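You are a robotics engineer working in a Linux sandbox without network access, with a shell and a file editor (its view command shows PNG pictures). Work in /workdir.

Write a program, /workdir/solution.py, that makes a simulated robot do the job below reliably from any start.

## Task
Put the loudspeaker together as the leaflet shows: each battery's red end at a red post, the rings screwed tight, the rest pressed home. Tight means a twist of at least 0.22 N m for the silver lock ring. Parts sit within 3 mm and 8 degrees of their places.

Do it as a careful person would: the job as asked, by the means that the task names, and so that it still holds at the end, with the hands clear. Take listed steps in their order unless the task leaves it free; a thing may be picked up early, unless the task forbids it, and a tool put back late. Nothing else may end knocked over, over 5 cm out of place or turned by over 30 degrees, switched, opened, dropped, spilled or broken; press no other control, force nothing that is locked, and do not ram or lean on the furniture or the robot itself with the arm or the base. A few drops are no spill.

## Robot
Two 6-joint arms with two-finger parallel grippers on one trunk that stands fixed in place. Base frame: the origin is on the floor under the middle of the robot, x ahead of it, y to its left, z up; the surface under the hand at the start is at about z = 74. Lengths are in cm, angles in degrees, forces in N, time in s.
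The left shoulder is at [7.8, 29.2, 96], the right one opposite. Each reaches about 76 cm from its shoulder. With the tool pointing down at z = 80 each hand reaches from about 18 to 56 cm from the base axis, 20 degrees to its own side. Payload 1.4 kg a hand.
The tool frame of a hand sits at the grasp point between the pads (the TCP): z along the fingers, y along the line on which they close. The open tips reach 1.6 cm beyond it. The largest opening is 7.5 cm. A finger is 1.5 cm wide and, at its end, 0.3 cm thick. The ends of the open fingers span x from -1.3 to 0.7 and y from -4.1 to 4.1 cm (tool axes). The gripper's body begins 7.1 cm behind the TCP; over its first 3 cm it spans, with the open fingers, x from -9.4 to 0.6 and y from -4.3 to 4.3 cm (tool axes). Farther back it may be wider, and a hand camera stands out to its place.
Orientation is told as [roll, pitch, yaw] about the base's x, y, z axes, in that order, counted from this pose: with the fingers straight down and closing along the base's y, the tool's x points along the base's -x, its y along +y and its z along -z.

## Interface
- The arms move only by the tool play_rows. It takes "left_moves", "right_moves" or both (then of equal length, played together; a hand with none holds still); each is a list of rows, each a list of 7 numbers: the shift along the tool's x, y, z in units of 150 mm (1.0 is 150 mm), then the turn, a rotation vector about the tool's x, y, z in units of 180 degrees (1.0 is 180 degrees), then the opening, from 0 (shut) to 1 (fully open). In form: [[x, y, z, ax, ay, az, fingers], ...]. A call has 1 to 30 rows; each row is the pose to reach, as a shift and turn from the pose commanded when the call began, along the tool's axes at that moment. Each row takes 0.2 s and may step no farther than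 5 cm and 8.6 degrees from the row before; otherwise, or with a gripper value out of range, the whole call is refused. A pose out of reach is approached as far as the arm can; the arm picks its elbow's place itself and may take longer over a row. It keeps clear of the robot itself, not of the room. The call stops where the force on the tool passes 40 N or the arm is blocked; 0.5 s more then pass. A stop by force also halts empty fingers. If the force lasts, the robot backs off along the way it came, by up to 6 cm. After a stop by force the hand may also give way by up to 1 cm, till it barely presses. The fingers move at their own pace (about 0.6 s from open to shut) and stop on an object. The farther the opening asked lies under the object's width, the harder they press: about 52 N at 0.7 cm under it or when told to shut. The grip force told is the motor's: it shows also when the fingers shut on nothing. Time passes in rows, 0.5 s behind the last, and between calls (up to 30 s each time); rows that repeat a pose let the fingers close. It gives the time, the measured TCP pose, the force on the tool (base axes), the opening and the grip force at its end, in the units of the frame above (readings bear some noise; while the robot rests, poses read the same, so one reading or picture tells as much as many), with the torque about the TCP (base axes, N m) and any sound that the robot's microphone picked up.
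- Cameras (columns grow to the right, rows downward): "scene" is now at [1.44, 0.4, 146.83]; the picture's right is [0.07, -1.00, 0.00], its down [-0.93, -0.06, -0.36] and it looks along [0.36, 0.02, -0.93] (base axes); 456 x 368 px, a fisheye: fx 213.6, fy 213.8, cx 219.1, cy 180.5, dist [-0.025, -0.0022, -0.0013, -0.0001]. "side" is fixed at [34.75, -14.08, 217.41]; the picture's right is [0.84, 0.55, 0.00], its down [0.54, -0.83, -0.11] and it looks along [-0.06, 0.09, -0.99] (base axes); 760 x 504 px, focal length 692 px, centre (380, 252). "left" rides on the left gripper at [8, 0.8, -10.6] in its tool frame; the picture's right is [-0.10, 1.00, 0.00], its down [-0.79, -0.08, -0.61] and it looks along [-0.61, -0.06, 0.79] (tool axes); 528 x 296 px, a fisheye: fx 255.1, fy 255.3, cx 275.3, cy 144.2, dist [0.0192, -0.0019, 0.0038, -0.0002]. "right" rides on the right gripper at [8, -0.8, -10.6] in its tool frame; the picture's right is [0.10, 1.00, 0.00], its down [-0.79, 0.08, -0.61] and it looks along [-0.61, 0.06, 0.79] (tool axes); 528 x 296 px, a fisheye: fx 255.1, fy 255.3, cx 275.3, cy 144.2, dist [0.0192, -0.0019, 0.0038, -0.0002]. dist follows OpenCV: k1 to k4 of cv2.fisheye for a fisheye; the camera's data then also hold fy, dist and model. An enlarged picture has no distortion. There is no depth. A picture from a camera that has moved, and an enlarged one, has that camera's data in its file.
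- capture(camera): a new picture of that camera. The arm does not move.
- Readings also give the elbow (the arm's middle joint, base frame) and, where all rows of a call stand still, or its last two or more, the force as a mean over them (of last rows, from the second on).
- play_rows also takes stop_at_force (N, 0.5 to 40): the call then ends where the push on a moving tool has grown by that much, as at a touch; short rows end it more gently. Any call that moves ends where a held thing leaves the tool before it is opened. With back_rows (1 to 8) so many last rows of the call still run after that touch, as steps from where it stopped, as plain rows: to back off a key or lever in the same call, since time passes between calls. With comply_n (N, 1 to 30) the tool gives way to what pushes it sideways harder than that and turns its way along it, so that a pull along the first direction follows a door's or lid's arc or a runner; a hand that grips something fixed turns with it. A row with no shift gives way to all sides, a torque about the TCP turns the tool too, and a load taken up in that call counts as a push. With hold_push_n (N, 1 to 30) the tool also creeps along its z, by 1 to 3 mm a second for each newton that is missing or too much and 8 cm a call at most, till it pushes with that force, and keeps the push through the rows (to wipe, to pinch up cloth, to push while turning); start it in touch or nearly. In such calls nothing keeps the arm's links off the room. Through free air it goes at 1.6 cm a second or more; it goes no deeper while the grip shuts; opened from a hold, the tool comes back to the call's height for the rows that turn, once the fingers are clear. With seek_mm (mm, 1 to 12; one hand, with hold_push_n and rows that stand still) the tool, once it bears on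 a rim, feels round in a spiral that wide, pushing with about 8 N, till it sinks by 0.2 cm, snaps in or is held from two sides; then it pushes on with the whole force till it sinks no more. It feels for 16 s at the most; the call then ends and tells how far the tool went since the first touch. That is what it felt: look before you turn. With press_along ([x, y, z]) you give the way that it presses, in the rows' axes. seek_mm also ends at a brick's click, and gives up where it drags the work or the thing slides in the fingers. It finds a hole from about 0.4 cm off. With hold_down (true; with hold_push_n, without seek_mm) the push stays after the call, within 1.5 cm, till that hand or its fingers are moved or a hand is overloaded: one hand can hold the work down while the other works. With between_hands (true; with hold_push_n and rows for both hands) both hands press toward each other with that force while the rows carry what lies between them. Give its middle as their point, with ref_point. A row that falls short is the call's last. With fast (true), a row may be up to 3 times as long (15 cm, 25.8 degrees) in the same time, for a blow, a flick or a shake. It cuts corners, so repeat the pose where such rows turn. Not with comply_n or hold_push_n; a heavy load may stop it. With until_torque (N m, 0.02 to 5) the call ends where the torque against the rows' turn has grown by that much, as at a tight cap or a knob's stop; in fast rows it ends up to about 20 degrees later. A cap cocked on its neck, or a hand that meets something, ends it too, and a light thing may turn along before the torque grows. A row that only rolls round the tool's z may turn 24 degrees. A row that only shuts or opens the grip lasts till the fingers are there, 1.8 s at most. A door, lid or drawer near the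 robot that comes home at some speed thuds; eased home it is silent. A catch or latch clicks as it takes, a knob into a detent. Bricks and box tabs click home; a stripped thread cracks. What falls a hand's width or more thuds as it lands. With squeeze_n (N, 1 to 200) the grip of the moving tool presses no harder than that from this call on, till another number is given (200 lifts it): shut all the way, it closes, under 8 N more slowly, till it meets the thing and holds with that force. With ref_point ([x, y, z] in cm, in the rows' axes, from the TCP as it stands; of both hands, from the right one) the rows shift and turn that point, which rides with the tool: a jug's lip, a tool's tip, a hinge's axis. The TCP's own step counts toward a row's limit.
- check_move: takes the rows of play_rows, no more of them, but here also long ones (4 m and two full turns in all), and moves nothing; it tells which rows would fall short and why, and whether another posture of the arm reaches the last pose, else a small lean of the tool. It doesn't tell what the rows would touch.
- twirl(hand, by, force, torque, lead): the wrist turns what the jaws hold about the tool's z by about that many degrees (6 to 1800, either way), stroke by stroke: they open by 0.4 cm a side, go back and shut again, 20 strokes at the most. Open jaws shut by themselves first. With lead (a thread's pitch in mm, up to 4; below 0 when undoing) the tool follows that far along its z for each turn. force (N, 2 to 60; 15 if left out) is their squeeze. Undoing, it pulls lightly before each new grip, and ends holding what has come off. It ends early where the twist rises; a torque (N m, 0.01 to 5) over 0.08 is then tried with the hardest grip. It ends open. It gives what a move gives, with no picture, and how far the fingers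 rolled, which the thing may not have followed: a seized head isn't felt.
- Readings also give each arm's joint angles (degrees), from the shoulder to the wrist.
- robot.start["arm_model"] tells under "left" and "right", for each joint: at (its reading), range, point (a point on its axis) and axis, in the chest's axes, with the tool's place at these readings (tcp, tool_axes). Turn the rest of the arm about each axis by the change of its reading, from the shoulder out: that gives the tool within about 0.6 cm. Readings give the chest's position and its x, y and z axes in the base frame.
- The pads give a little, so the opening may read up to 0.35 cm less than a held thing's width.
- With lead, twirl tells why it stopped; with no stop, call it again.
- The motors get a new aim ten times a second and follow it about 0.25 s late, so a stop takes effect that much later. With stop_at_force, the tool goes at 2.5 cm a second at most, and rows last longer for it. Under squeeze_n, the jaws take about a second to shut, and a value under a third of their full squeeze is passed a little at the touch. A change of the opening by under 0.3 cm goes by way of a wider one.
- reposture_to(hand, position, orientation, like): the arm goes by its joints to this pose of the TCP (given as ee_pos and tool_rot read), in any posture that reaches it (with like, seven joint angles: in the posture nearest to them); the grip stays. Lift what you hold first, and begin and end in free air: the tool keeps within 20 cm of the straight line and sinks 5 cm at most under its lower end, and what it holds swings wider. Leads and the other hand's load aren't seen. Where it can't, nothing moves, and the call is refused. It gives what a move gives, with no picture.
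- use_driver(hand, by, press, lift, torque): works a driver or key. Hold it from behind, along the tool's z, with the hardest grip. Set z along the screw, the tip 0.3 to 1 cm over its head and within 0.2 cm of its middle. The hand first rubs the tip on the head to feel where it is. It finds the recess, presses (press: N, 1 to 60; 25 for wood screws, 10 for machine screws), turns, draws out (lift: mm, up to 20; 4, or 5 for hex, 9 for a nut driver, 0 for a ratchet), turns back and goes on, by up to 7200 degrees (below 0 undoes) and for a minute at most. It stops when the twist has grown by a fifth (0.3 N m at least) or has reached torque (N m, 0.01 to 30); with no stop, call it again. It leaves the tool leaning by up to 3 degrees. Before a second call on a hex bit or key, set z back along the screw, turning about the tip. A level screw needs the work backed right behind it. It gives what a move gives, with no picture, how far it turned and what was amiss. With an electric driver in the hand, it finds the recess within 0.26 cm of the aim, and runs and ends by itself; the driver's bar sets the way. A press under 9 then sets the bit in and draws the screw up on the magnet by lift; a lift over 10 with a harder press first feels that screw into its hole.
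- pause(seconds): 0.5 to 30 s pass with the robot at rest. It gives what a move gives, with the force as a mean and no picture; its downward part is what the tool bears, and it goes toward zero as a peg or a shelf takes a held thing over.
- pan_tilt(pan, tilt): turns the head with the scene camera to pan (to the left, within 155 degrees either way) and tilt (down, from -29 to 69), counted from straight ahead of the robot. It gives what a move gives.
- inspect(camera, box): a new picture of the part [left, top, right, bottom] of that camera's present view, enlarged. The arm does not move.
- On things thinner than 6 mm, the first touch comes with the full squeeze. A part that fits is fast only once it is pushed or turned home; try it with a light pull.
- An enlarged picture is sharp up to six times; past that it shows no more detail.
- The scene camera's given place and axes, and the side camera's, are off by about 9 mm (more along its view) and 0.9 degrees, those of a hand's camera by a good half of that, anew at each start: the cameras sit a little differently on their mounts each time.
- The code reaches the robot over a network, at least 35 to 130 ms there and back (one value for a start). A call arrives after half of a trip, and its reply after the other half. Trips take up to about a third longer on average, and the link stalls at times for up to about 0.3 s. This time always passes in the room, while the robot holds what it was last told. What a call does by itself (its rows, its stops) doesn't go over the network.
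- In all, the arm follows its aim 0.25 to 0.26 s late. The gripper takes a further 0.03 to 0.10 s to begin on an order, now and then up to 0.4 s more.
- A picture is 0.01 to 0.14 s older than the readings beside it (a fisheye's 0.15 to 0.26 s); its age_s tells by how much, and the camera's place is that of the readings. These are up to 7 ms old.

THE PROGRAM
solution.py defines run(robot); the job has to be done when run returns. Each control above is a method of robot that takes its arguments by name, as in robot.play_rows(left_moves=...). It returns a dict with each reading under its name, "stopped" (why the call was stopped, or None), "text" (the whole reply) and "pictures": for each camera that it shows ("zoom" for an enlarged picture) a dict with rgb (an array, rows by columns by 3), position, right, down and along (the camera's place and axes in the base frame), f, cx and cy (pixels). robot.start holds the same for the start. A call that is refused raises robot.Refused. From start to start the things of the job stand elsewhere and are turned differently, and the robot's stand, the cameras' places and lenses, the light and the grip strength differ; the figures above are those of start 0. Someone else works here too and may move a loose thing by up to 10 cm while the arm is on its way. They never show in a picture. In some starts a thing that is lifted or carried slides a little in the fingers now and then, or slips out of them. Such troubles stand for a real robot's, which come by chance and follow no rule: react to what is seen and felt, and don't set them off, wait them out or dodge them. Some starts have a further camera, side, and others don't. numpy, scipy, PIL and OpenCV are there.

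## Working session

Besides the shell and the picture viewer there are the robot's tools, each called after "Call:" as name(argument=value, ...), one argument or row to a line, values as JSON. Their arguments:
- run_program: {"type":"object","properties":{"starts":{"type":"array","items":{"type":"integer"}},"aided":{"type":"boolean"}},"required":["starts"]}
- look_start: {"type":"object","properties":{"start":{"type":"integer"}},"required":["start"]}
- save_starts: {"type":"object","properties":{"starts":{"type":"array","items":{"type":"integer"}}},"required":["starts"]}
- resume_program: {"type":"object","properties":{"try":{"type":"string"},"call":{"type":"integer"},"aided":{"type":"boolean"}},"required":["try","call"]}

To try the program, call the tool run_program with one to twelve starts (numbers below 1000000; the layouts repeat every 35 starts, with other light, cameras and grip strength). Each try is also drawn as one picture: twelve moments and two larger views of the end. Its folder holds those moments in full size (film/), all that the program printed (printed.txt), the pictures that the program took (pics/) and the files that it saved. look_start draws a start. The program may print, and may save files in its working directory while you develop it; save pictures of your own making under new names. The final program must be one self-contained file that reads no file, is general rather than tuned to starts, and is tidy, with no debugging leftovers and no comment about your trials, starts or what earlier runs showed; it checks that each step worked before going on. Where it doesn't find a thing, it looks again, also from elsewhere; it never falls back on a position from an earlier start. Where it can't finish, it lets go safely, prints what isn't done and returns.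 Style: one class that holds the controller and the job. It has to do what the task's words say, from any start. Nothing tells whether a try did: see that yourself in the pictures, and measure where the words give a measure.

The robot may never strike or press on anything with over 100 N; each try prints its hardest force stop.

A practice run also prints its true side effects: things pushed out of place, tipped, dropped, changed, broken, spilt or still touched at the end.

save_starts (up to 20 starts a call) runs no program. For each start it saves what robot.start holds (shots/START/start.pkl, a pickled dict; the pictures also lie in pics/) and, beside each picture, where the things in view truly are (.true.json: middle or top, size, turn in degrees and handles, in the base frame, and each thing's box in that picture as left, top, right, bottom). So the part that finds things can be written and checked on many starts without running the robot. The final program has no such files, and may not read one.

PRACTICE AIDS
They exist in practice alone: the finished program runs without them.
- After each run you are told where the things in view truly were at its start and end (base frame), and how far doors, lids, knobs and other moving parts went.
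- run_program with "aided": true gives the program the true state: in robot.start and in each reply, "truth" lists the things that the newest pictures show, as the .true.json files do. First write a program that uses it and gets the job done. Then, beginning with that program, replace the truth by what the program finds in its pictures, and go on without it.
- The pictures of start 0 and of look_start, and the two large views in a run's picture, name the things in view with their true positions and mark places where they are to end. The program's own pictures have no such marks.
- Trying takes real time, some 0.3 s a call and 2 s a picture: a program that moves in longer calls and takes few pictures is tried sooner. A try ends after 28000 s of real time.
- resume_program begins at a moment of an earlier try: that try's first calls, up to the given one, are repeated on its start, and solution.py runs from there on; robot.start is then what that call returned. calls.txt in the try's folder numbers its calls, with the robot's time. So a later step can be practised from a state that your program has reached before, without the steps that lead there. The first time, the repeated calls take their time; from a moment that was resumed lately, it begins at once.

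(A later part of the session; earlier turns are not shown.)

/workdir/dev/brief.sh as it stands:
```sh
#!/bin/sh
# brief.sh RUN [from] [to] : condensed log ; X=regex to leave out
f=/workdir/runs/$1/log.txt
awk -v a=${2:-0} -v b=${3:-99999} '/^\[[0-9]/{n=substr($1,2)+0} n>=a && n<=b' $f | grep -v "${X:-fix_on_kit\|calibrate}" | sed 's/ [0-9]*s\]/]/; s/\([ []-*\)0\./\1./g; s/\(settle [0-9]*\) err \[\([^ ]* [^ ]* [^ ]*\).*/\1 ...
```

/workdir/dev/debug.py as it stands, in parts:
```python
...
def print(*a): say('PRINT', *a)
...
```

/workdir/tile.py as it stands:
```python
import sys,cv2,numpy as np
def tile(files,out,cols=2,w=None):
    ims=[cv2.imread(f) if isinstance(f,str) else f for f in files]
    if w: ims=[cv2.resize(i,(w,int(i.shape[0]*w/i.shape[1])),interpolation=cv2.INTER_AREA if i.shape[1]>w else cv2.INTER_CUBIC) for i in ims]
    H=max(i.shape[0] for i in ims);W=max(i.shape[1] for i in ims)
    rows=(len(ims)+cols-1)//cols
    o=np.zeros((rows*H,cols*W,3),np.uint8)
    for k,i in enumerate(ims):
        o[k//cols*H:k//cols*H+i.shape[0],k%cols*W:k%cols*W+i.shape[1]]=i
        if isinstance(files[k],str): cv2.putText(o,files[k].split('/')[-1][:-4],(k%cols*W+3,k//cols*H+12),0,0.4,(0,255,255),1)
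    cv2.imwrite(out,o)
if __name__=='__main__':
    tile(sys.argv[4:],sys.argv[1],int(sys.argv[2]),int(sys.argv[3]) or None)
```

```bash
cd /workdir; dev/brief.sh 019_start4 31 45;  dev/brief.sh 019_start4 863 1012 | grep -v "settle\|fix_in_hand" | cut -c1-130 | head -70; dev/brief.sh 019_start4 1080 1102; grep "^109[0-9] \|^110[0-2] " runs/019_start4/joints.txt | cut -c1-260
```

```text
[31] fix_on_thing #10 sup .96 m .96/5 bumper change [-.28 .25 .32 -73.47 -3.98 163.83] tilt 165 T [-.39 -. .04] tilt 15 yaw -117.0
[33] fix_on_thing #11 sup .98 m .96/2 bumper change [.12 .38 -.1 -.39 .13 -.06] tilt 165 T [-.39 -.03 .05] tilt 15 yaw -117.0
[36] settle 2 -.03 .07 -.12
[43] settle 6 .3 .09 1.23
[45] pick X
[45] PRINT Setback: the grip on the bumper missed.
[863] pick left cost 9.5 w 5.8 final from [2. 24.7 1.5] tilt 0 pick lean 36 roll 0 yaw 30 place lean 36 roll 0 yaw -90
[866] observe #243 sup .92 m .92/1 OFF [.14 .18 4.93 .15 -.1 .42] T [. .28 4.9] tilt 1 yaw 91.0
[873] observe #245 sup .87 m .86/1 OFF [.23 -.17 3.8 -.09 -1.47 .22] T [.2 -.12 3.8] tilt 2 yaw 91.0
[880] observe #247 sup .86 m .86/1 OFF [.16 .08 3.83 .84 -.73 .14] T [. .18 3.9] tilt 1 yaw 90.0
[887] observe #249 sup .86 m .85/1 OFF [-.08 -.01 3.97 .53 -.35 .12] T [-.2 .08 3.9] tilt 1 yaw 90.0
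[889] bear 0N h 3.06 off [-.23 .06] F [4. -1. 1.]
[890] bear 2N h 2.53 off [-.54 .14] F [2. 1. 5.]
[891] bear 2N h 2.50 off [-.46 .19] F [-2. -. 6.]
[892] bear 1N SWAY h 2.51 off [-.3 -.06] F [8. -. 5.]
[894] observe #251 sup .94 m .93/1 OFF [-.29 -.12 2.49 -.13 .5 -.36] T [-.3 -.02 2.5] tilt 1 yaw 90.0
[896] renew_command left after 34 moved [-.03 -1.2 3.5 -1.09 .09 .]
[900] observe #253 sup .86 m .86/1 OFF [.16 .06 4.05 .09 -.34 .02] T [.1 .18 4.1] tilt 1 yaw 90.0
[904] observe #255 sup .87 m .87/1 OFF [.15 -.01 3.96 -.22 -.31 -.02] T [.1 .08 4.] tilt 1 yaw 90.0
[911] observe #257 sup .87 m .87/1 OFF [.22 .03 4.07 -.14 -.97 .05] T [.2 .08 4.1] tilt 1 yaw 90.0
[913] bear 0N h 2.39 off [-.39 .06] F [6. . 3.]
[914] bear 2N h 2.38 off [-.42 -.01] F [2. . 7.]
[915] bear 1N SWAY h 2.39 off [.1 -.3] F [3. -. 4.]
[918] observe #260 sup .90 m .89/1 OFF [.23 -.08 2.51 -.46 -.16 -.46] T [.2 -.12 2.5] tilt 1 yaw 90.0
[920] renew_command left after 18 moved [-.02 -.56 1.1 -.53 .03 -.01]
[927] observe #262 sup .86 m .86/1 OFF [.39 -.23 3.77 -.64 .56 .08] T [.3 -.12 3.9] tilt 1 yaw 91.0
[934] observe #264 sup .94 m .94/1 OFF [-.52 .1 3.1 .01 1.4 -.27] T [-.6 .08 3.2] tilt 1 yaw 90.0
[942] observe #266 sup .88 m .88/1 OFF [.39 -.17 3.98 -.72 -1.31 .03] T [.3 -.12 4.] tilt 2 yaw 91.0
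[944] bear 0N h 3.14 off [-.06 .02] F [-. -. 1.]
[945] bear 0N h 3.11 off [.05 -.02] F [-8. 1. 1.]
[946] bear 2N h 2.43 off [-.37 .17] F [6. . 5.]
[947] bear 2N h 2.40 off [-.32 .15] F [-2. . 5.]
[948] bear 1N SWAY h 2.30 off [-.06 .05] F [-2. 1. 2.]
[950] observe #268 sup .88 m .88/1 OFF [-.01 .07 2.35 .53 -.21 -.39] T [. .08 2.3] tilt 1 yaw 90.0
[958] observe #270 sup .90 m .90/1 OFF [.26 -.09 4.22 -.17 -1.59 -.05] T [.2 -.12 4.2] tilt 2 yaw 90.0
[965] observe #272 sup .88 m .88/1 OFF [.46 -.01 4.09 .12 -2.11 .06] T [.4 -.02 4.1] tilt 2 yaw 91.0
[969] observe #274 sup .86 m .86/1 OFF [.06 -.13 3.83 -.42 -.89 -.06] T [. -.12 3.8] tilt 1 yaw 90.0
[971] bear 0N h 3.06 off [.07 .] F [-9. -. 1.]
[972] bear 0N h 3.10 off [.08 -.14] F [-11. 2. 1.]
[973] bear 2N h 2.60 off [-.11 .14] F [-6. . 3.]
[974] bear 2N h 2.56 off [-.19 .07] F [-5. 1. 4.]
[975] bear 1N SWAY h 2.65 off [.36 -.17] F [-11. 2. 1.]
[977] observe #276 sup .89 m .88/1 OFF [.3 -.02 2.66 -.14 -1.03 -.49] T [.3 -.02 2.7] tilt 1 yaw 90.0
[979] renew_command left after 22 moved [.01 .92 -3.13 1.41 -.01 .]
[986] observe #278 sup .88 m .88/1 OFF [.13 .04 4.09 -.3 -.62 -.31] T [.1 -.02 4.1] tilt 1 yaw 90.0
[992] observe #280 sup .86 m .86/1 OFF [.29 .03 3.94 -.38 -1.33 .11] T [.2 -.02 4.] tilt 2 yaw 91.0
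[999] observe #282 sup .90 m .90/1 OFF [.19 .11 4.29 -.2 -1.73 .22] T [.1 .18 4.3] tilt 2 yaw 91.0
[1001] bear 0N h 2.37 off [-.11 .16] F [-9. 2. 2.]
[1002] bear 0N h 2.39 off [-.13 .07] F [-. -. 1.]
[1003] bear 2N h 2.36 off [-.21 .04] F [-3. 1. 6.]
[1004] bear 1N SWAY h 2.07 off [.01 -.01] F [3. -1. 1.]
[1005] bear 2N h .74 off [-.03 -.03] F [-1. . 3.]
[1006] bear 2N h .20 off [-.01 .02] F [3. -1. 2.]
[1007]  !! heard: snap
[1007] bear 2N h -.13 off [-.02 .01] F [1. -1. 5.]
[1012] measure_seated #284 sup .94 m .94/4 bumper [.03 -.03 .58] snapped True T [. -.02 .] tilt 0 yaw 90.0
[1012] ===== STEP 15 bumper real 4552 cpu 486
[1012] choose right cost 42.6 w 3.2 STOPOVER from [10.9 -13.6 -.2] tilt 91 pick lean 46 roll -1 yaw 29 place lean 48 roll 0 yaw 30
[1085] settle 6 -.06 -.12 -.08
[1086] observe #301 sup .90 m .90/1 OFF [.18 -.03 3.85 -.27 -1.98 -.52] T [.2 .02 3.8] tilt 2 yaw 90.0
[1088] bear 0N h 2.39 off [.29 .01] F [. 1. 2.]
[1089] bear 0N h 2.28 off [.29 .08] F [2. -1. 1.]
[1090] bear 0N h 1.87 off [.31 .02] F [-3. . -1.]
[1091] bear 0N h 1.85 off [.22 .05] F [-7. . 2.]
[1092] bear 2N h 1.12 off [.07 -.1] F [-5. 1. 2.]
[1093] bear 2N h .37 off [.14 -.08] F [-7. . 2.]
[1094]  !! heard: snap
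[1094] bear 2N h -.06 off [.01 -.03] F [-4. -. 4.]
[1095]  !! heard: pop
[1096] observe #303 sup .92 m .92/1 OFF [-.04 -.01 -. -.01 -.13 .06] T [. .02 .] tilt 1 yaw 90.0
[1100] measure_seated #305 sup .97 m .97/4 bumper [.03 -.01 .92] snapped False T [-.1 .02 .] tilt 0 yaw 90.0
[1100] press_plan left 7.5 lean 50 roll -5 yaw -6
[1100] press_plan right 1.6 lean 25 roll 14 yaw 7
[1101] renew_command right after 26 moved [.02 -.37 .72 -.33 -. -.01]
[1102]  !! stopped in row 30 (right hand): the held thing left the tool; the commanded pose is now the measured one
[1102] PRINT Setback: the arm was stopped.
1090 r bear 3 from [  6.9   76.95 -59.69 -22.82  53.69  79.81] first [-0.12 -0.05  1.35 -0.16  0.55 -0.21] aim [-0.18 -0.81  1.98 -0.69  0.53 -0.57] got [-0.07 -0.68  2.37 -1.98  0.03 -0.1 ] F [-3.  0. -1.]
1091 r bear 3 from [  6.83  76.26 -57.32 -24.81  53.71  79.7 ] first [-0.04  0.75 -0.68  1.32  0.43 -0.42] aim [ 0.03  1.63 -0.98  1.35  0.36 -0.37] got [ 0.05 -0.17  0.35 -0.05 -0.01 -0.01] F [-7.  0.  2.]
1092 r bear 3 from [  6.88  76.09 -56.97 -24.86  53.7   79.69] first [-0.06  2.45 -1.04  1.52 -0.66 -0.31] aim [-0.1   3.1  -0.75  1.65 -1.69 -0.27] got [-0.04 -0.07  1.79 -1.44 -0.3   0.01] F [-5.  1.  2.]
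1093 r bear 3 from [  6.83  76.02 -55.18 -26.29  53.4   79.7 ] first [-0.    3.45 -2.28  2.44 -1.41 -0.31] aim [ 0.04  3.72 -2.03  1.79 -1.42 -0.35] got [ 0.01  1.32 -0.99 -0.2  -0.    0.  ] F [-7.  0.  2.]
1094 r bear 3 from [  6.84  77.34 -56.17 -26.49  53.4   79.7 ] first [ 0.03  2.63 -0.17  1.3  -1.42 -0.36] aim [ 0.02  2.86  0.69  0.61 -1.43 -0.36] got [ 0.04 -0.36  1.76 -1.41  0.1  -0.1 ] F [-4. -0.  4.]
1098 r drive 5 from [  6.88  77.13 -54.21 -27.73  53.59  79.61] first [-0.03 -2.12 -1.18  1.61  0.4   0.02] aim [-0.03 -3.34 -2.98  4.64  0.4   0.02] got [-0.02 -0.99 -3.88  4.61  0.02 -0.  ] F [ 7.  1. -3.]
1102 r drive 31 from [  6.89  75.77 -57.38 -23.45  53.61  79.59] first [-0.41 -3.51 -0.01  2.49  0.75  0.72] aim [  8.21 -16.28  26.7  -27.73 -43.38 -92.47] got [  7.59 -17.98  25.2  -24.42 -42.41 -91.89] F [-2.  0. -2.]
```

```bash
cd /workdir; python3 tile.py v.png 3 500 runs/019_start4/f010.jpg runs/019_start4/f011.jpg runs/019_start4/f287.jpg runs/019_start4/f305.jpg  runs/019_start4/f307.jpg runs/019_start4/f308.jpg
```

```text
(no output)
```

View /workdir/v.png

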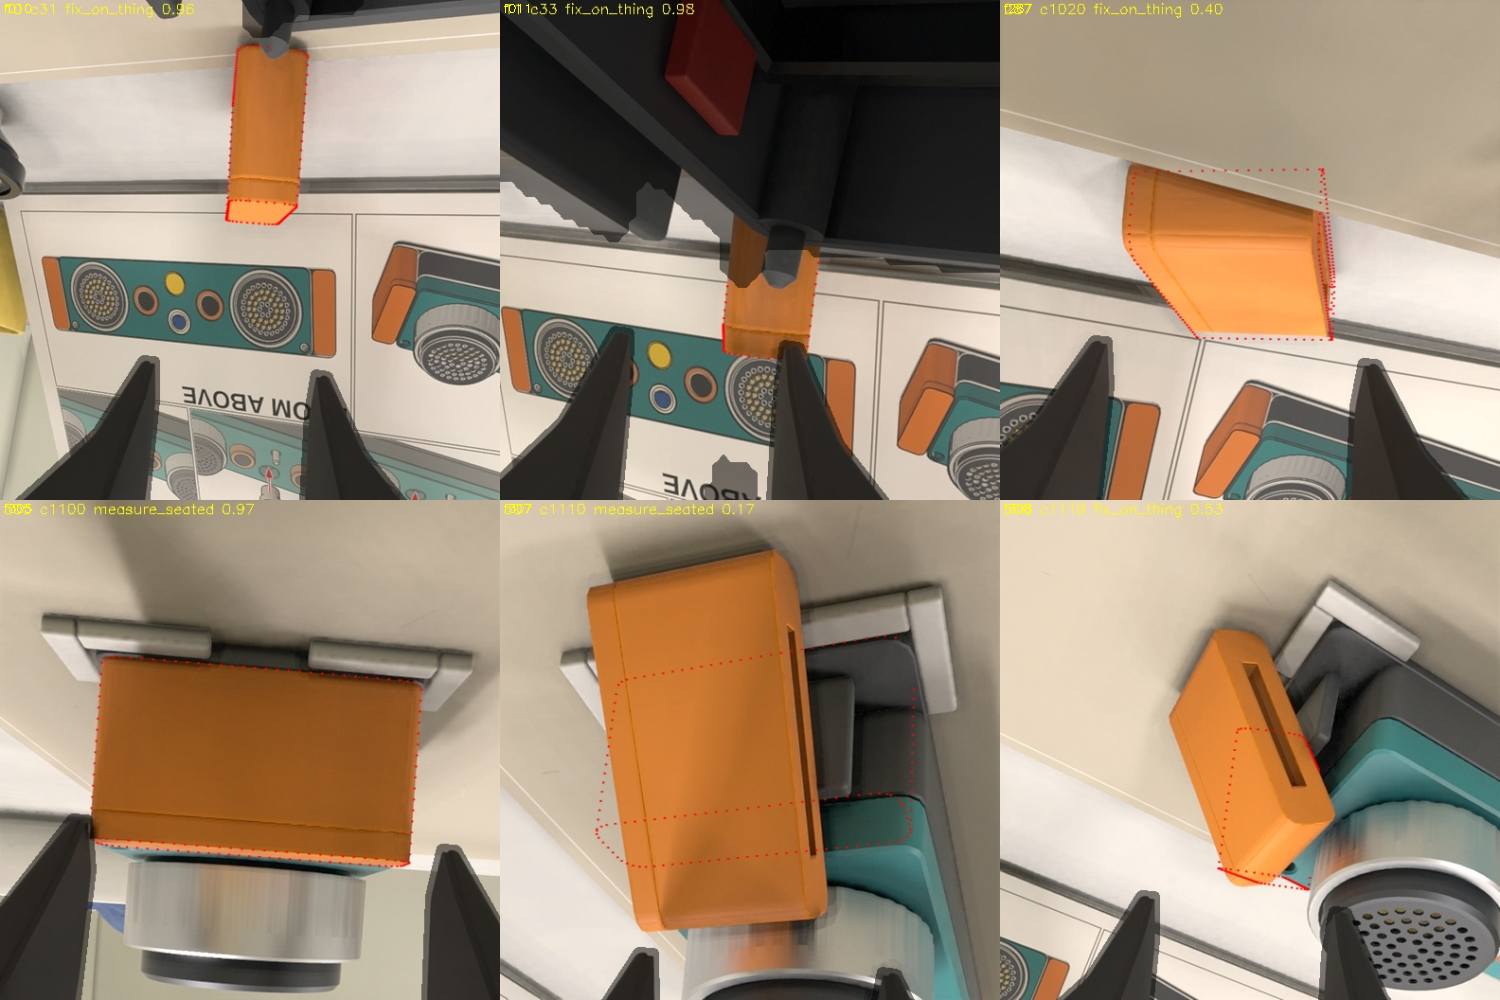

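```bash
cd /workdir; cat src/28_arm.py; dev/brief.sh 019_start4 866 887; awk '$1>=866 && $1<=887' runs/019_start4/joints.txt | sed 's/  */ /g; s/\[ /[/g; s/ \]/]/g' | cut -c1-220
```

```text
# ---------------------------------------------------------------- the arms

SIDES = {'left': 1, 'right': -1}
TOOL_DOWN = np.diag([-1.0, 1, -1, 1])
WRIST = np.array([-4.4, 0, -16.63])
LINKS = [((6, 0, 96), Z), ((2, 0, 0), Y), ((0, 0, 26.4), Y), ((24.5, 0, 6), Y), ((0, 0, -7.4), X), ((0, 0, 0), Z)]
JOINT_LOW = np.array([-100, -80, -68, -176, -86, -116])
JOINT_HIGH = np.array([100, 110, 80, -4, 86, 116])


def joint_frames(hand, joints):
    """The frame behind each joint, and last the tool's, for one set of angles or a stack of them."""
    pose, frames = shift(0, 30 * SIDES[hand], 0), []
    for (link, axis), joint in zip(LINKS, np.radians(joints).T):
        cross = np.zeros((4, 4))
        cross[:3, :3] = np.cross(np.eye(3), axis)
        pose = pose @ (shift(link) + np.multiply.outer(np.sin(joint), cross)
                       + np.multiply.outer(1 - np.cos(joint), cross @ cross))
        frames.append(pose)
    return frames + [pose @ TOOL_DOWN @ shift(-WRIST)]


def forward(hand, joints):
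    return joint_frames(hand, joints)[-1]


def solve_joints(hand, tools):
    """Joint angles for a tool pose or a stack of them; the elbow reads too straight where out of reach."""
    wrist = tools[..., :3, 3] + tools[..., :3, :3] @ WRIST - [6, 30 * SIDES[hand], 96]
    pan = np.arctan2(wrist[..., 1], wrist[..., 0])
    axes, cos, sin = tools[..., :3, :3] * [-1, 1, -1], np.cos(pan)[..., None], np.sin(pan)[..., None]
    out, across = cos * axes[..., 0, :] + sin * axes[..., 1, :], cos * axes[..., 1, :] - sin * axes[..., 0, :]
    pitch = np.arctan2(out[..., 2], axes[..., 2, 2])
    roll, spin = -np.arcsin(across[..., 2].clip(-1, 1)), np.arctan2(across[..., 0], across[..., 1])
    x = np.hypot(wrist[..., 0], wrist[..., 1]) - 2 + 7.4 * np.sin(pitch)
    z = wrist[..., 2] + 7.4 * np.cos(pitch)
    upper, fore = 26.4, np.hypot(24.5, 6)
    bend = np.arccos(((x * x + z * z - upper ** 2 - fore ** 2) / (2 * upper * fore)).clip(-1, 1))
    shoulder = np.arctan2(x, z) - np.arctan2(fore * np.sin(bend), upper + fore * np.cos(bend))
    elbow = bend - np.arctan2(24.5, 6)
    return np.degrees(np.stack([pan, shoulder, elbow, pitch - shoulder - elbow, roll, spin], -1))


def read_joints(reply, hand):
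    """The joint angles of a reply, refined by the tool's place, which is told more finely."""
    told, side = reply[hand + '_joint angles'], SIDES[hand]
    joints = np.array([-side * told[0], told[1], told[3] - 90, told[4] - 90, side * (told[5] - 90), side * told[6]])
    point = forward(hand, joints)[:3, 3]
    effects = np.radians(jacobian(hand, joints, point)[:3])
    return joints + effects.T @ np.linalg.solve(effects @ effects.T + 0.01 * np.eye(3), reply[hand + '_ee_pos'] - point)


def tool_attitude(yaw, tilt, roll=0.0):
    """The tool facing `yaw`, its fingers swung forward by `tilt` from straight down."""
    return turn(Z, yaw) @ turn(Y, -tilt) @ turn(X, roll) @ TOOL_DOWN


# What is unknown about an arm: joint offsets, sag under its weight, the place of its base, and a
# remainder (shift and turn of the tool) that holds only near the present posture.
OFFSET, SAG, BASE, REMAINDER = slice(0, 6), slice(6, 12), slice(12, 15), slice(15, 21)
ERROR_SPREAD = np.r_[0.8, 0.7, 0.8, 3, 1.8, 3, 0, 0.5, 0.5, 1, 1, 0.5, 1.4, 1.4, 0.4, [0.16] * 3, [0.008] * 3]
STIFFNESS = np.radians([80, 80, 80, 10, 10, 10])
GIVE = 0.03  # cm a newton that a pushing tool reads lower than it is
LEARNING = np.array([0.4, 0.3, 0.3, 0.7, 0.7, 0.7])
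RUN_UP = np.array([0.3, 0.85, 0.6, 0.65, 0.65, 0.65])


def burden(joints):
    """The weight that each joint bears, in rough shares."""
    shoulder, elbow, pitch = np.radians(np.cumsum(joints[..., 1:4], -1)).T
    roll, spin = np.radians(joints[..., 4:]).T
    return np.array([0 * spin, np.sin(shoulder), np.cos(elbow), -np.sin(pitch), -np.sin(roll) * np.cos(pitch),
                     np.sin(pitch) * np.sin(spin)]).T


def friction(joints):
    """How far each joint trails its command."""
    return np.array([0.28, 0.6, 0.5, 0.55, 0.5, 0.5]) + np.array([0, 1.0, 0.25, 0, 0, 0]) * np.abs(burden(joints))


def joint_errors(arm, joints):
    return arm.errors[OFFSET] + arm.errors[SAG] * burden(joints)


def true_joints(arm):
    return arm.joints + joint_errors(arm, arm.joints)


def true_tool(arm):
    tool = shift(arm.errors[BASE]) @ forward(arm.name, true_joints(arm))
    return motion_about(tool[:3, 3], arm.errors[REMAINDER]) @ tool


def true_joints_for(arm, tool):
    return solve_joints(arm.name, shift(-arm.errors[BASE]) @ motion_about(tool[:3, 3], -arm.errors[REMAINDER]) @ tool)


def read_joints_for(arm, tool):
    true = true_joints_for(arm, tool)
    return true - joint_errors(arm, true - joint_errors(arm, true - arm.errors[OFFSET]))


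def swung_up(arm, tool, height):
    """The pose from which the shoulder alone lowers the tool by `height` to `tool`."""
    motion = jacobian(arm.name, true_joints_for(arm, tool), tool[:3, 3] - arm.errors[BASE])[:, 1]
    return motion_about(tool[:3, 3], motion * height / motion[2]) @ tool


def jacobian(hand, joints, point):
    """Shift of a point on the tool (cm) and the tool's turn for each radian of each joint."""
    frames = joint_frames(hand, joints)
    axes = [frame[:3, :3] @ axis for frame, (_, axis) in zip(frames, LINKS)]
    return np.array([np.r_[np.cross(axis, point - frame[:3, 3]), axis] for frame, axis in zip(frames, axes)]).T


def joint_effects(arm, point):
    return np.radians(jacobian(arm.name, true_joints(arm), point - arm.errors[BASE]))


def error_effects(arm, point):
    """How each of an arm's errors shifts and turns the hand about a point."""
    per_degree = joint_effects(arm, point)
    remainder = np.eye(6)
    remainder[:3, 3:] = np.cross(np.eye(3), point - true_tool(arm)[:3, 3]).T
    return np.hstack([per_degree, per_degree * burden(arm.joints), np.eye(6, 3), remainder])


def fewest_joints(effects, miss):
    """Joint steps that remove most of a miss (in tolerances), leaving coarse or needless joints alone."""
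    scatter = np.array([0.07, 0.2, 0.35, 0.06, 0.06, 0.08])
    best = np.inf, None
    for choice in range(1, 64):
        used = (choice >> np.arange(6)) % 2 == 1
        step = np.zeros(6)
        step[used] = np.linalg.solve(effects[:, used].T @ effects[:, used] + 0.15 * np.eye(used.sum()),
                                     effects[:, used].T @ miss)
        cost = length(miss - effects @ step) ** 2 + length(effects * scatter * used) ** 2 * 0.5
        best = min(best, (cost + 0.15 * step @ step + 0.03 * used.sum(), step), key=lambda item: item[0])
    return best[1]
[866] observe #243 sup .92 m .92/1 OFF [.14 .18 4.93 .15 -.1 .42] T [. .28 4.9] tilt 1 yaw 91.0
[872] settle 5 -.05 .02 -.16
[873] observe #245 sup .87 m .86/1 OFF [.23 -.17 3.8 -.09 -1.47 .22] T [.2 -.12 3.8] tilt 2 yaw 91.0
[879] settle 6 -.07 .07 -.15
[880] observe #247 sup .86 m .86/1 OFF [.16 .08 3.83 .84 -.73 .14] T [. .18 3.9] tilt 1 yaw 90.0
[886] settle 6 -.29 .16 -.13
[887] observe #249 sup .86 m .85/1 OFF [-.08 -.01 3.97 .53 -.35 .12] T [-.2 .08 3.9] tilt 1 yaw 90.0
867 l drive 4 from [-11.93 71.14 -61.33 -17.07 -35.2 -76.81] first [-0.36 -2.24 3.19 -2.24 -0.78 -0.64] aim [-0.43 -2.74 5.3 -4.17 -0.88 -0.79] got [-0.37 -2.05 7.8 -4.56 0. -0.09] F [-3. 1. -3.]
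868 l stroke 3 from [-12.3 69.09 -53.53 -21.63 -35.2 -76.91] first [-0.02 -4.21 -0.2 -3.37 -1.39 0.] aim [-0.02 0.87 -0.2 -1.09 1. 0.] got [0.15 -0.83 0.49 -1.79 0.28 0.] F [-4. 0. 1.]
869 l stroke 3 from [-12.15 68.26 -53.03 -23.42 -34.92 -76.9] first [-0.02 0.16 -0.2 -1.86 -1.69 0.] aim [-0.02 0.16 -0.2 0.42 0.46 0.] got [0.08 -0.03 0.04 -0.29 -0.07 0.1] F [-0. 0. -2.]
870 l stroke 3 from [-12.07 68.23 -52.99 -23.71 -34.99 -76.8] first [-0.02 0.16 -0.2 0.46 -1.94 0.] aim [-0.02 0.16 -0.2 0.46 0.21 0.] got [-0.02 0.09 -0.2 0.31 -0.11 0.] F [-5. 1. -1.]
871 l stroke 3 from [-12.09 68.32 -53.19 -23.4 -35.1 -76.8] first [-0.02 0.16 -0.2 -1.74 -1.94 0.] aim [-0.02 0.16 -0.2 0.54 0.2 0.] got [-0.07 -0.15 0.3 -0.07 -0.1 0.01] F [-1. 1. -1.]
872 l stroke 3 from [-12.16 68.17 -52.89 -23.46 -35.19 -76.79] first [-0.02 0.16 -0.2 -1.94 -1.75 0.] aim [-0.02 0.16 -0.2 0.34 0.46 0.] got [0.06 -0.08 0.19 -0.43 -0.01 -0.] F [2. 0. 2.]
874 l stroke 3 from [-12.1 68.08 -52.7 -23.89 -35.2 -76.8] first [-0.02 -3.64 -0.2 -1.41 -1.55 0.] aim [-0.02 1.44 -0.2 1. 0.76 0.] got [-0.05 1.71 -2.01 1.68 0.39 -0.] F [-11. 2. 0.]
875 l stroke 3 from [-12.15 69.8 -54.7 -22.2 -34.82 -76.8] first [-0.02 -4.57 -0.2 0.27 -1.72 0.] aim [-0.02 0.52 -0.2 0.27 0.47 0.] got [0.04 -0.38 -0.92 0.85 -0.18 -0.01] F [-9. 1. 1.]
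876 l stroke 3 from [-12.11 69.42 -55.63 -21.36 -35. -76.81] first [-0.02 -3.93 -0.2 -2.14 -1.5 1.53] aim [-0.02 1.17 -0.2 0.14 0.71 -0.73] got [-0.02 0.31 -0.59 0.41 0.22 -0.2] F [-11. 1. -2.]
877 l stroke 3 from [-12.13 69.73 -56.22 -20.95 -34.78 -77.01] first [-0.02 -4.11 -0.2 -2.55 -0.08 -0.01] aim [-0.02 0.99 -0.2 -0.28 -0.08 -0.01] got [-0.11 0.12 0.02 -1.08 -0.03 0.01] F [-4. 1. 2.]
878 l stroke 3 from [-12.24 69.84 -56.2 -22.03 -34.81 -77.] first [-0.02 -4.37 -0.2 -1.5 -1.47 -0.01] aim [-0.02 0.73 -0.2 1.22 0.84 -0.01] got [-0.01 0.16 -0.79 0.95 0.09 0.01] F [-10. 2. 1.]
879 l stroke 3 from [-12.25 70. -56.99 -21.08 -34.71 -77.] first [-0.02 -0.22 -0.2 -1.74 -1.33 -0.01] aim [-0.02 -0.22 -0.2 0.78 0.94 -0.01] got [0. 0.25 -0.55 0.97 0.43 -0.01] F [-8. 2. -2.]
881 l stroke 3 from [-12.24 70.25 -57.53 -20.11 -34.29 -77.] first [-0.02 -0.22 -0.2 -2.52 -2.01 -0.01] aim [-0.02 -0.22 -0.2 -0.24 0.13 -0.01] got [0.03 0.13 -0.42 -0.15 -0.21 -0.01] F [-8. 2. -2.]
882 l stroke 3 from [-12.21 70.38 -57.95 -20.26 -34.5 -77.01] first [-0.02 -0.22 -0.2 -2.24 -2.05 -0.01] aim [-0.02 -0.22 -0.2 0.15 0.1 -0.01] got [0.04 0.16 -2.07 0.1 -0.38 -0.] F [3. 0. 2.]
883 l stroke 3 from [-12.17 70.54 -60.02 -20.17 -34.88 -77.01] first [-0.02 -3.79 -0.2 -1.5 -1.74 -0.01] aim [-0.02 1.74 -0.2 1.54 0.41 -0.01] got [0.05 -1.03 2.12 -0.34 -0.12 0.01] F [-2. 0. 1.]
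884 l stroke 3 from [-12.11 69.52 -57.9 -20.51 -35. -77.] first [-0.02 -3.58 -0.2 -1.61 -1.72 -0.01] aim [-0.02 1.94 -0.2 0.89 0.43 -0.01] got [-0.07 -0.07 0.98 -0.05 0.01 -0.01] F [-6. 1. 1.]
885 l stroke 3 from [-12.19 69.45 -56.92 -20.57 -34.99 -77.01] first [-0.02 -3.61 -0.2 -1.62 -1.64 -0.01] aim [-0.02 1.7 -0.2 0.65 0.57 -0.01] got [-0.09 -0.76 1.54 -0.8 0.09 0.02] F [-4. 1. 2.]
886 l stroke 3 from [-12.28 68.69 -55.38 -21.37 -34.9 -76.99] first [-0.02 -3.43 -0.2 -1.44 -1.53 -0.01] aim [-0.02 1.85 -0.2 0.84 0.77 -0.01] got [0.17 1.25 -1.53 1.32 0.1 -0.01] F [-6. 0. 1.]
```

```bash
cd /workdir; cat dev/lagfit.py | head -40; ls runs | head -50 | tr '\n' ' '
```

```text
exec(open('dev/vis.py').read())
def jac(h,q):
    F=joint_frames(h,q); p=F[-1][:3,3]
    return np.array([np.r_[np.cross(F[j][:3,:3]@LINKS[j][1],p-F[j][:3,3])/100,F[j][:3,:3]@LINKS[j][1]] for j in range(6)]).T
def P(pr): T=np.eye(4);T[:3,:3]=pr[1];T[:3,3]=pr[0];return T
for s in(7,0,10,4):
    L=pickle.load(open(f'runs/007_start{s}/log.pkl','rb'))[-1]['moves']
    for h in SIDES:
        A=[];B=[];Q=[]
        for m in L:
            if m[0]!=h: continue
            q=solve_joints(h,P(m[2])); c=solve_joints(h,P(m[1])); A.append(c-q); B.append(jac(h,q).T@np.r_[m[4],m[5]]); Q.append(q)
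        A=np.array(A);B=np.array(B); ok=abs(A).max(1)<3; A=A[ok];B=B[ok]
        o=[]
        for j in range(6):
            k=np.polyfit(A[:,j],B[:,j],1); o.append(f'{k[0]:.2f}/{k[1]:.2f}/{np.std(np.polyval(k,A[:,j])-B[:,j])/abs(k[0]):.2f}')
        print(s,h,len(A),o, np.percentile(A,[10,90],axis=0).round(2).tolist())
print(np.c_[A,B][:30])
print('----')
for mode in('inv','pinv','dls.05','dls.1','dls.2'):
  for s in(7,10):
    L=pickle.load(open(f'runs/007_start{s}/log.pkl','rb'))[-1]['moves']
    for h in SIDES:
        A=[];B=[]
        for m in L:
            if m[0]!=h: continue
            q=solve_joints(h,P(m[2])); c=solve_joints(h,P(m[1])); J=jac(h,q)
            if abs(c-q).max()>3: continue
            if mode=='inv': G=np.linalg.inv(J.T)
            elif mode=='pinv': G=np.vstack([np.linalg.pinv(J[:3].T),np.linalg.pinv(J[3:].T)])
            else: G=np.linalg.inv(J@J.T+float(mode[3:])**2*np.eye(6))@J
            A.append(G*(c-q)); B.append(np.r_[m[4],m[5]])
        A=np.array(A);B=np.array(B)
        k=np.linalg.lstsq(A[:,:3].reshape(-1,6),B[:,:3].ravel(),rcond=None)[0]; k2=np.linalg.lstsq(A[:,3:].reshape(-1,6),B[:,3:].ravel(),rcond=None)[0]
        print(mode,s,h,k,(A@k-B)[:,:3].std(0),B.std(0),k2,(A@k2-B)[:,3:].std(0))
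002_start1 003_start0 004_start0 005_start7 006_start7 007_start0 007_start10 007_start4 007_start7 008_start10 009_start11 009_start7 010_start11 010_start7 011_start11 011_start7 012_start0 012_start11 012_start19 012_start5 013_start0 013_start11 014_start11 015_start10 015_start11 015_start13 015_start15 015_start18 015_start19 015_start4 015_start5 015_start6 015_start7 016_start10 016_start15 016_start7 017_start0 017_start1 017_start11 017_start12 017_start13 017_start14 017_start16 017_start3 017_start5 017_start7 017_start8 017_start9 018_start0 018_start9 
```

```bash
cd /workdir; cat > dev/elbow.py <<'E'
import re,glob,sys,numpy as np
np.set_printoptions(precision=2,suppress=True,linewidth=200)
R=[];S=[]
for d in glob.glob('runs/%s_*'%sys.argv[1]):
    J={}
    for l in open(d+'/joints.txt'):
        a=l.split(); v=[np.array(x.split(),float) for x in re.findall(r'\[([^\]]*)\]',l)]
        J[int(a[0])]=v[0]+v[3]
        if a[2]=='stroke': R.append(np.r_[v[0],v[1],v[2],v[3]])
    lines=open(d+'/log.txt').read().split('\n')
    for i,l in enumerate(lines):
        m=re.match(r'\[(\d+) \d+s\] settle (\d+) err \[([^\]]*)\]',l)
        if m and int(m[1]) in J and any('observe' in x for x in lines[i+1:i+4]):
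            S.append(np.r_[J[int(m[1])][2],int(m[2]),np.array(m[3].split(),float)])
R=np.array(R);S=np.array(S)
idle=np.abs(R[:,8]-R[:,14])<.01
for lo,hi in(-70,-55),(-55,-50),(-50,-45),(-45,-40),(-40,-30),(-30,-15),(-15,15),(15,80):
    k=idle&(R[:,2]>lo)&(R[:,2]<=hi); s=S[(S[:,0]>lo)&(S[:,0]<=hi)]
    print(lo,hi,'idle elbow moved',k.sum(),np.percentile(abs(R[k,20]),[50,75,90]),'settles',len(s),'mean tries %.1f'%s[:,1].mean(),'six %.2f'%(s[:,1]==6).mean(),'|y|',np.percentile(abs(s[:,3]),[50,90]),'|x|',np.percentile(abs(s[:,2]),[50,90]))
E
python3 dev/elbow.py 019
```

```text
-70 -55 idle elbow moved 161 [1.04 2.18 3.52] settles 25 mean tries 4.8 six 0.64 |y| [0.05 0.16] |x| [0.11 0.35]
-55 -50 idle elbow moved 140 [0.34 0.71 1.4 ] settles 21 mean tries 5.0 six 0.62 |y| [0.04 0.12] |x| [0.05 0.29]
-50 -45 idle elbow moved 269 [0.21 0.51 0.92] settles 57 mean tries 4.7 six 0.51 |y| [0.03 0.1 ] |x| [0.05 0.19]
-45 -40 idle elbow moved 272 [0.12 0.31 0.7 ] settles 55 mean tries 3.9 six 0.29 |y| [0.04 0.1 ] |x| [0.04 0.13]
-40 -30 idle elbow moved 842 [0.08 0.18 0.45] settles 176 mean tries 4.0 six 0.35 |y| [0.03 0.1 ] |x| [0.04 0.16]
-30 -15 idle elbow moved 424 [0.04 0.1  0.28] settles 99 mean tries 3.7 six 0.28 |y| [0.03 0.08] |x| [0.03 0.11]
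-15 15 idle elbow moved 310 [0.03 0.05 0.1 ] settles 59 mean tries 3.5 six 0.19 |y| [0.02 0.07] |x| [0.03 0.11]
15 80 idle elbow moved 235 [0.02 0.04 0.06] settles 3 mean tries 5.7 six 0.67 |y| [0.04 0.05] |x| [0.05 0.1 ]
```

```bash
cd /workdir; dev/brief.sh 019_start14 0 9999 | grep -v "settle\|bear\|observe\|turn_ring\|fix_in_hand\|press_plan\|screw_plan\|renew" | cut -c1-170 | awk '{n=substr($1,2)+0} (n>205 && n<225) || (n>315 && n<335) ||(n>600 && n<635) || n>870' | head -90
```

```text
[207] fix_on_thing #76 sup .80 m .79/17 baffle change [.08 .09 .13 -.26 -. -.01] tilt 0 T [.04 -.06 .03] tilt 0 yaw -90.0
[209] fix_on_thing #77 sup .81 m .75/1 baffle change [-.08 -.18 .05 .05 -.03 .18] tilt 0 T [.03 -.03 .03] tilt 0 yaw -90.0
[213] pick right cost 3.5 w 4.73 final from [-9.5 . 1.] tilt 0 pick lean 27 roll 0 yaw -1 place lean 27 roll 0 yaw -1
[214]  !! stopped in row 14 (right hand): the held thing left the tool; the commanded pose is now the measured one
[214] PRINT Setback: the arm was stopped.
[223] search_bench missing [] 
[223] survey baffle [array([-2.4, -.4, 3.1])] cpu 38
[223] choose left cost 4.7 w 4.73 final from [-2.4 -.4 3.1] tilt 0 pick lean 27 roll -0 yaw 1 place lean 27 roll 0 yaw -1 cpu 0
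[324]  !! stopped in row 5 (right hand): the held thing left the tool; the commanded pose is now the measured one
[324] pick X
[324] PRINT Setback: the arm was stopped.
[332] search_bench missing [] 
[332] survey woofer [array([-8.4, -27.5, 1.3])] cpu 5
[332] choose right cost 6.0 w 4.7 final from [-8.4 -27.5 1.3] tilt 0 pick lean 18 roll -0 yaw -40 place lean 18 roll 0 yaw 19 cpu 1
[334] fix_on_thing #114 sup .77 m .77/15 woofer change [.06 -.02 .02 .87 -1.02 1.69] tilt 1 T [.1 .08 .02] tilt 0 yaw 96.0
[618] measure_seated #192 sup .35 m .33/4 X
[618] PRINT Setback: the grille is not in its place.
[627] search_bench missing [] 
[627] survey grille [array([.5, -7.3, 5.8])] cpu 24
[630] measure_seated #194 sup .43 m .39/10 X
[630] PRINT Setback: the grille is not in its place.
[892]  !! heard: snap
[893]  !! heard: pop
[898] measure_seated #289 sup .78 m .77/4 bumper [.08 .13 .75] snapped False T [.1 -.02 .1] tilt 0 yaw -89.0
[906]  !! heard: snap
[910] measure_seated #292 sup .90 m .90/4 bumper [.03 .02 .84] snapped True T [.1 -.02 .] tilt 0 yaw -90.0
[910] ===== STEP 15 bumper real 4468 cpu 652
[910] choose right cost 19.8 w 5.8 final from [11.1 -20.3 -.3] tilt 90 pick lean 48 roll 1 yaw 36 place lean -42 roll 0 yaw -91 cpu 0
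[913] fix_on_thing #293 sup .95 m .95/5 bumper change [-.01 .04 .17 -2.25 -179.93 -2.19] tilt 90 T [-.05 -.03 .07] tilt 90 yaw -130.0
[913] pick None
[913] choose right cost 37.3 w 5.8 STOPOVER from [11.2 -20.2 -.4] tilt 90 pick lean 36 roll -0 yaw 36 place lean 36 roll 0 yaw -60 cpu 37
[915] fix_on_thing #294 sup .98 m .92/25 bumper change [-.09 .03 .18 -.18 .15 .02] tilt 90 T [-.16 -.15 .16] tilt 90 yaw -130.0
[917] fix_on_thing #295 sup .82 m .79/2 bumper change [.12 -.26 -.23 .16 -.23 .06] tilt 90 T [-.15 -.11 .14] tilt 90 yaw -130.0
[923] pick right cost 37.4 w 5.8 STOPOVER from [11.3 -20.1 -.4] tilt 90 pick lean 42 roll -0 yaw 36 place lean 42 roll 0 yaw -60
[935] fix_on_thing #297 sup .94 m .88/13 bumper change [-.14 -.12 -.04 133.35 -.57 -120.88] tilt 90 T [.08 .02 -.12] tilt 90 yaw 125.0
[935] put_down done at [-17.5 -15. .8] tilt 90 lean 42 roll -1 yaw -60
[935] choose right cost 15.3 w 5.8 final from [-16.9 -16.6 .9] tilt 90 pick lean -36 roll 0 yaw -60 place lean 54 roll 0 yaw 89 cpu 0
[938] fix_on_thing #298 sup .95 m .94/5 bumper change [.13 -.21 .03 -1.23 176.74 .64] tilt 92 T [.1 .01 -.13] tilt 90 yaw 125.0
[941] fix_on_thing #299 sup .96 m .95/2 bumper change [.04 -.12 .03 . -.27 .3] tilt 92 T [.08 .01 -.13] tilt 90 yaw 125.0
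[947] pick right cost 16.2 w 5.8 final from [-16.9 -16.6 .9] tilt 92 pick lean -38 roll 1 yaw 120 place lean 54 roll 0 yaw 89
[1050] PRINT Setback: the bumper does not go in.
[1065] fix_on_thing #334 sup .92 m .92/5 bumper change [-.36 -.12 -.29 1.15 -179.74 1.37] tilt 179 T [-.02 -.17 -.15] tilt 180 yaw 1.0
[1065] put_down done at [-17.1 16.6 -.] tilt 0 lean 52 roll -0 yaw -0
[1069] search_bench missing [] WRONG bumper [-17.2 16.4 1.6] d .1 tilt 1/180
[1069] survey bumper [array([-17.2, 16.4, 1.6])] cpu 1
[1069] choose right cost 8.8 w 5.8 final from [-17.2 16.4 1.6] tilt 1 pick lean 25 roll 0 yaw 0 place lean 24 roll 0 yaw 89 cpu 0
[1071] fix_on_thing #335 sup .97 m .96/5 bumper change [-.16 .12 -.14 2.19 -179.14 -.38] tilt 179 T [-.08 -.13 -.11] tilt 180 yaw 1.0
[1071] pick None
[1071] choose left cost 41.1 w 5.8 STOPOVER from [-17.1 16.4 1.7] tilt 179 pick lean 42 roll 0 yaw -0 place lean -22 roll 0 yaw 30 cpu 70
[1075] fix_on_thing #336 sup .97 m .97/14 bumper change [.03 -.06 -.07 .34 -.23 -.56] tilt 180 T [-.02 -.07 -.14] tilt 180 yaw 1.0
[1077] fix_on_thing #337 sup .94 m .93/2 bumper change [-.16 .12 .03 -.02 -.11 -.11] tilt 180 T [-.03 -.09 -.15] tilt 180 yaw 1.0
[1082] pick left cost 41.1 w 5.8 STOPOVER from [-17.2 16.4 1.7] tilt 180 pick lean 42 roll -0 yaw 0 place lean -22 roll 0 yaw 30
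[1098] fix_on_thing #339 sup .91 m .91/5 bumper change [-.41 -.02 -.23 -1. -.34 -.34] tilt 90 T [.3 -.02 -.03] tilt 90 yaw 34.0
[1098] put_down done at [-15.9 26.4 1.8] tilt 116 lean -22 roll 0 yaw 30
[1098] choose right cost 16.1 w 5.8 final from [-16.7 25.9 .8] tilt 90 pick lean 54 roll 1 yaw 30 place lean -36 roll 0 yaw -91 cpu 0
[1102] fix_on_thing #340 sup .89 m .89/23 bumper change [-.68 .01 .11 -.02 .07 -.04] tilt 90 T [.27 -.04 -.08] tilt 90 yaw 34.0
[1104] fix_on_thing #341 sup .95 m .86/1 bumper change [.07 .19 -.07 .08 -.26 -.08] tilt 90 T [.34 -.09 -.07] tilt 90 yaw 34.0
[1109] pick right cost 16.0 w 5.8 final from [-16.7 26. .9] tilt 90 pick lean 54 roll 1 yaw 30 place lean -36 roll 0 yaw -91
[1226] PRINT Setback: the bumper does not go in.
[1234] PRINT time limit
[1234] END real 5703 cpu 808
```

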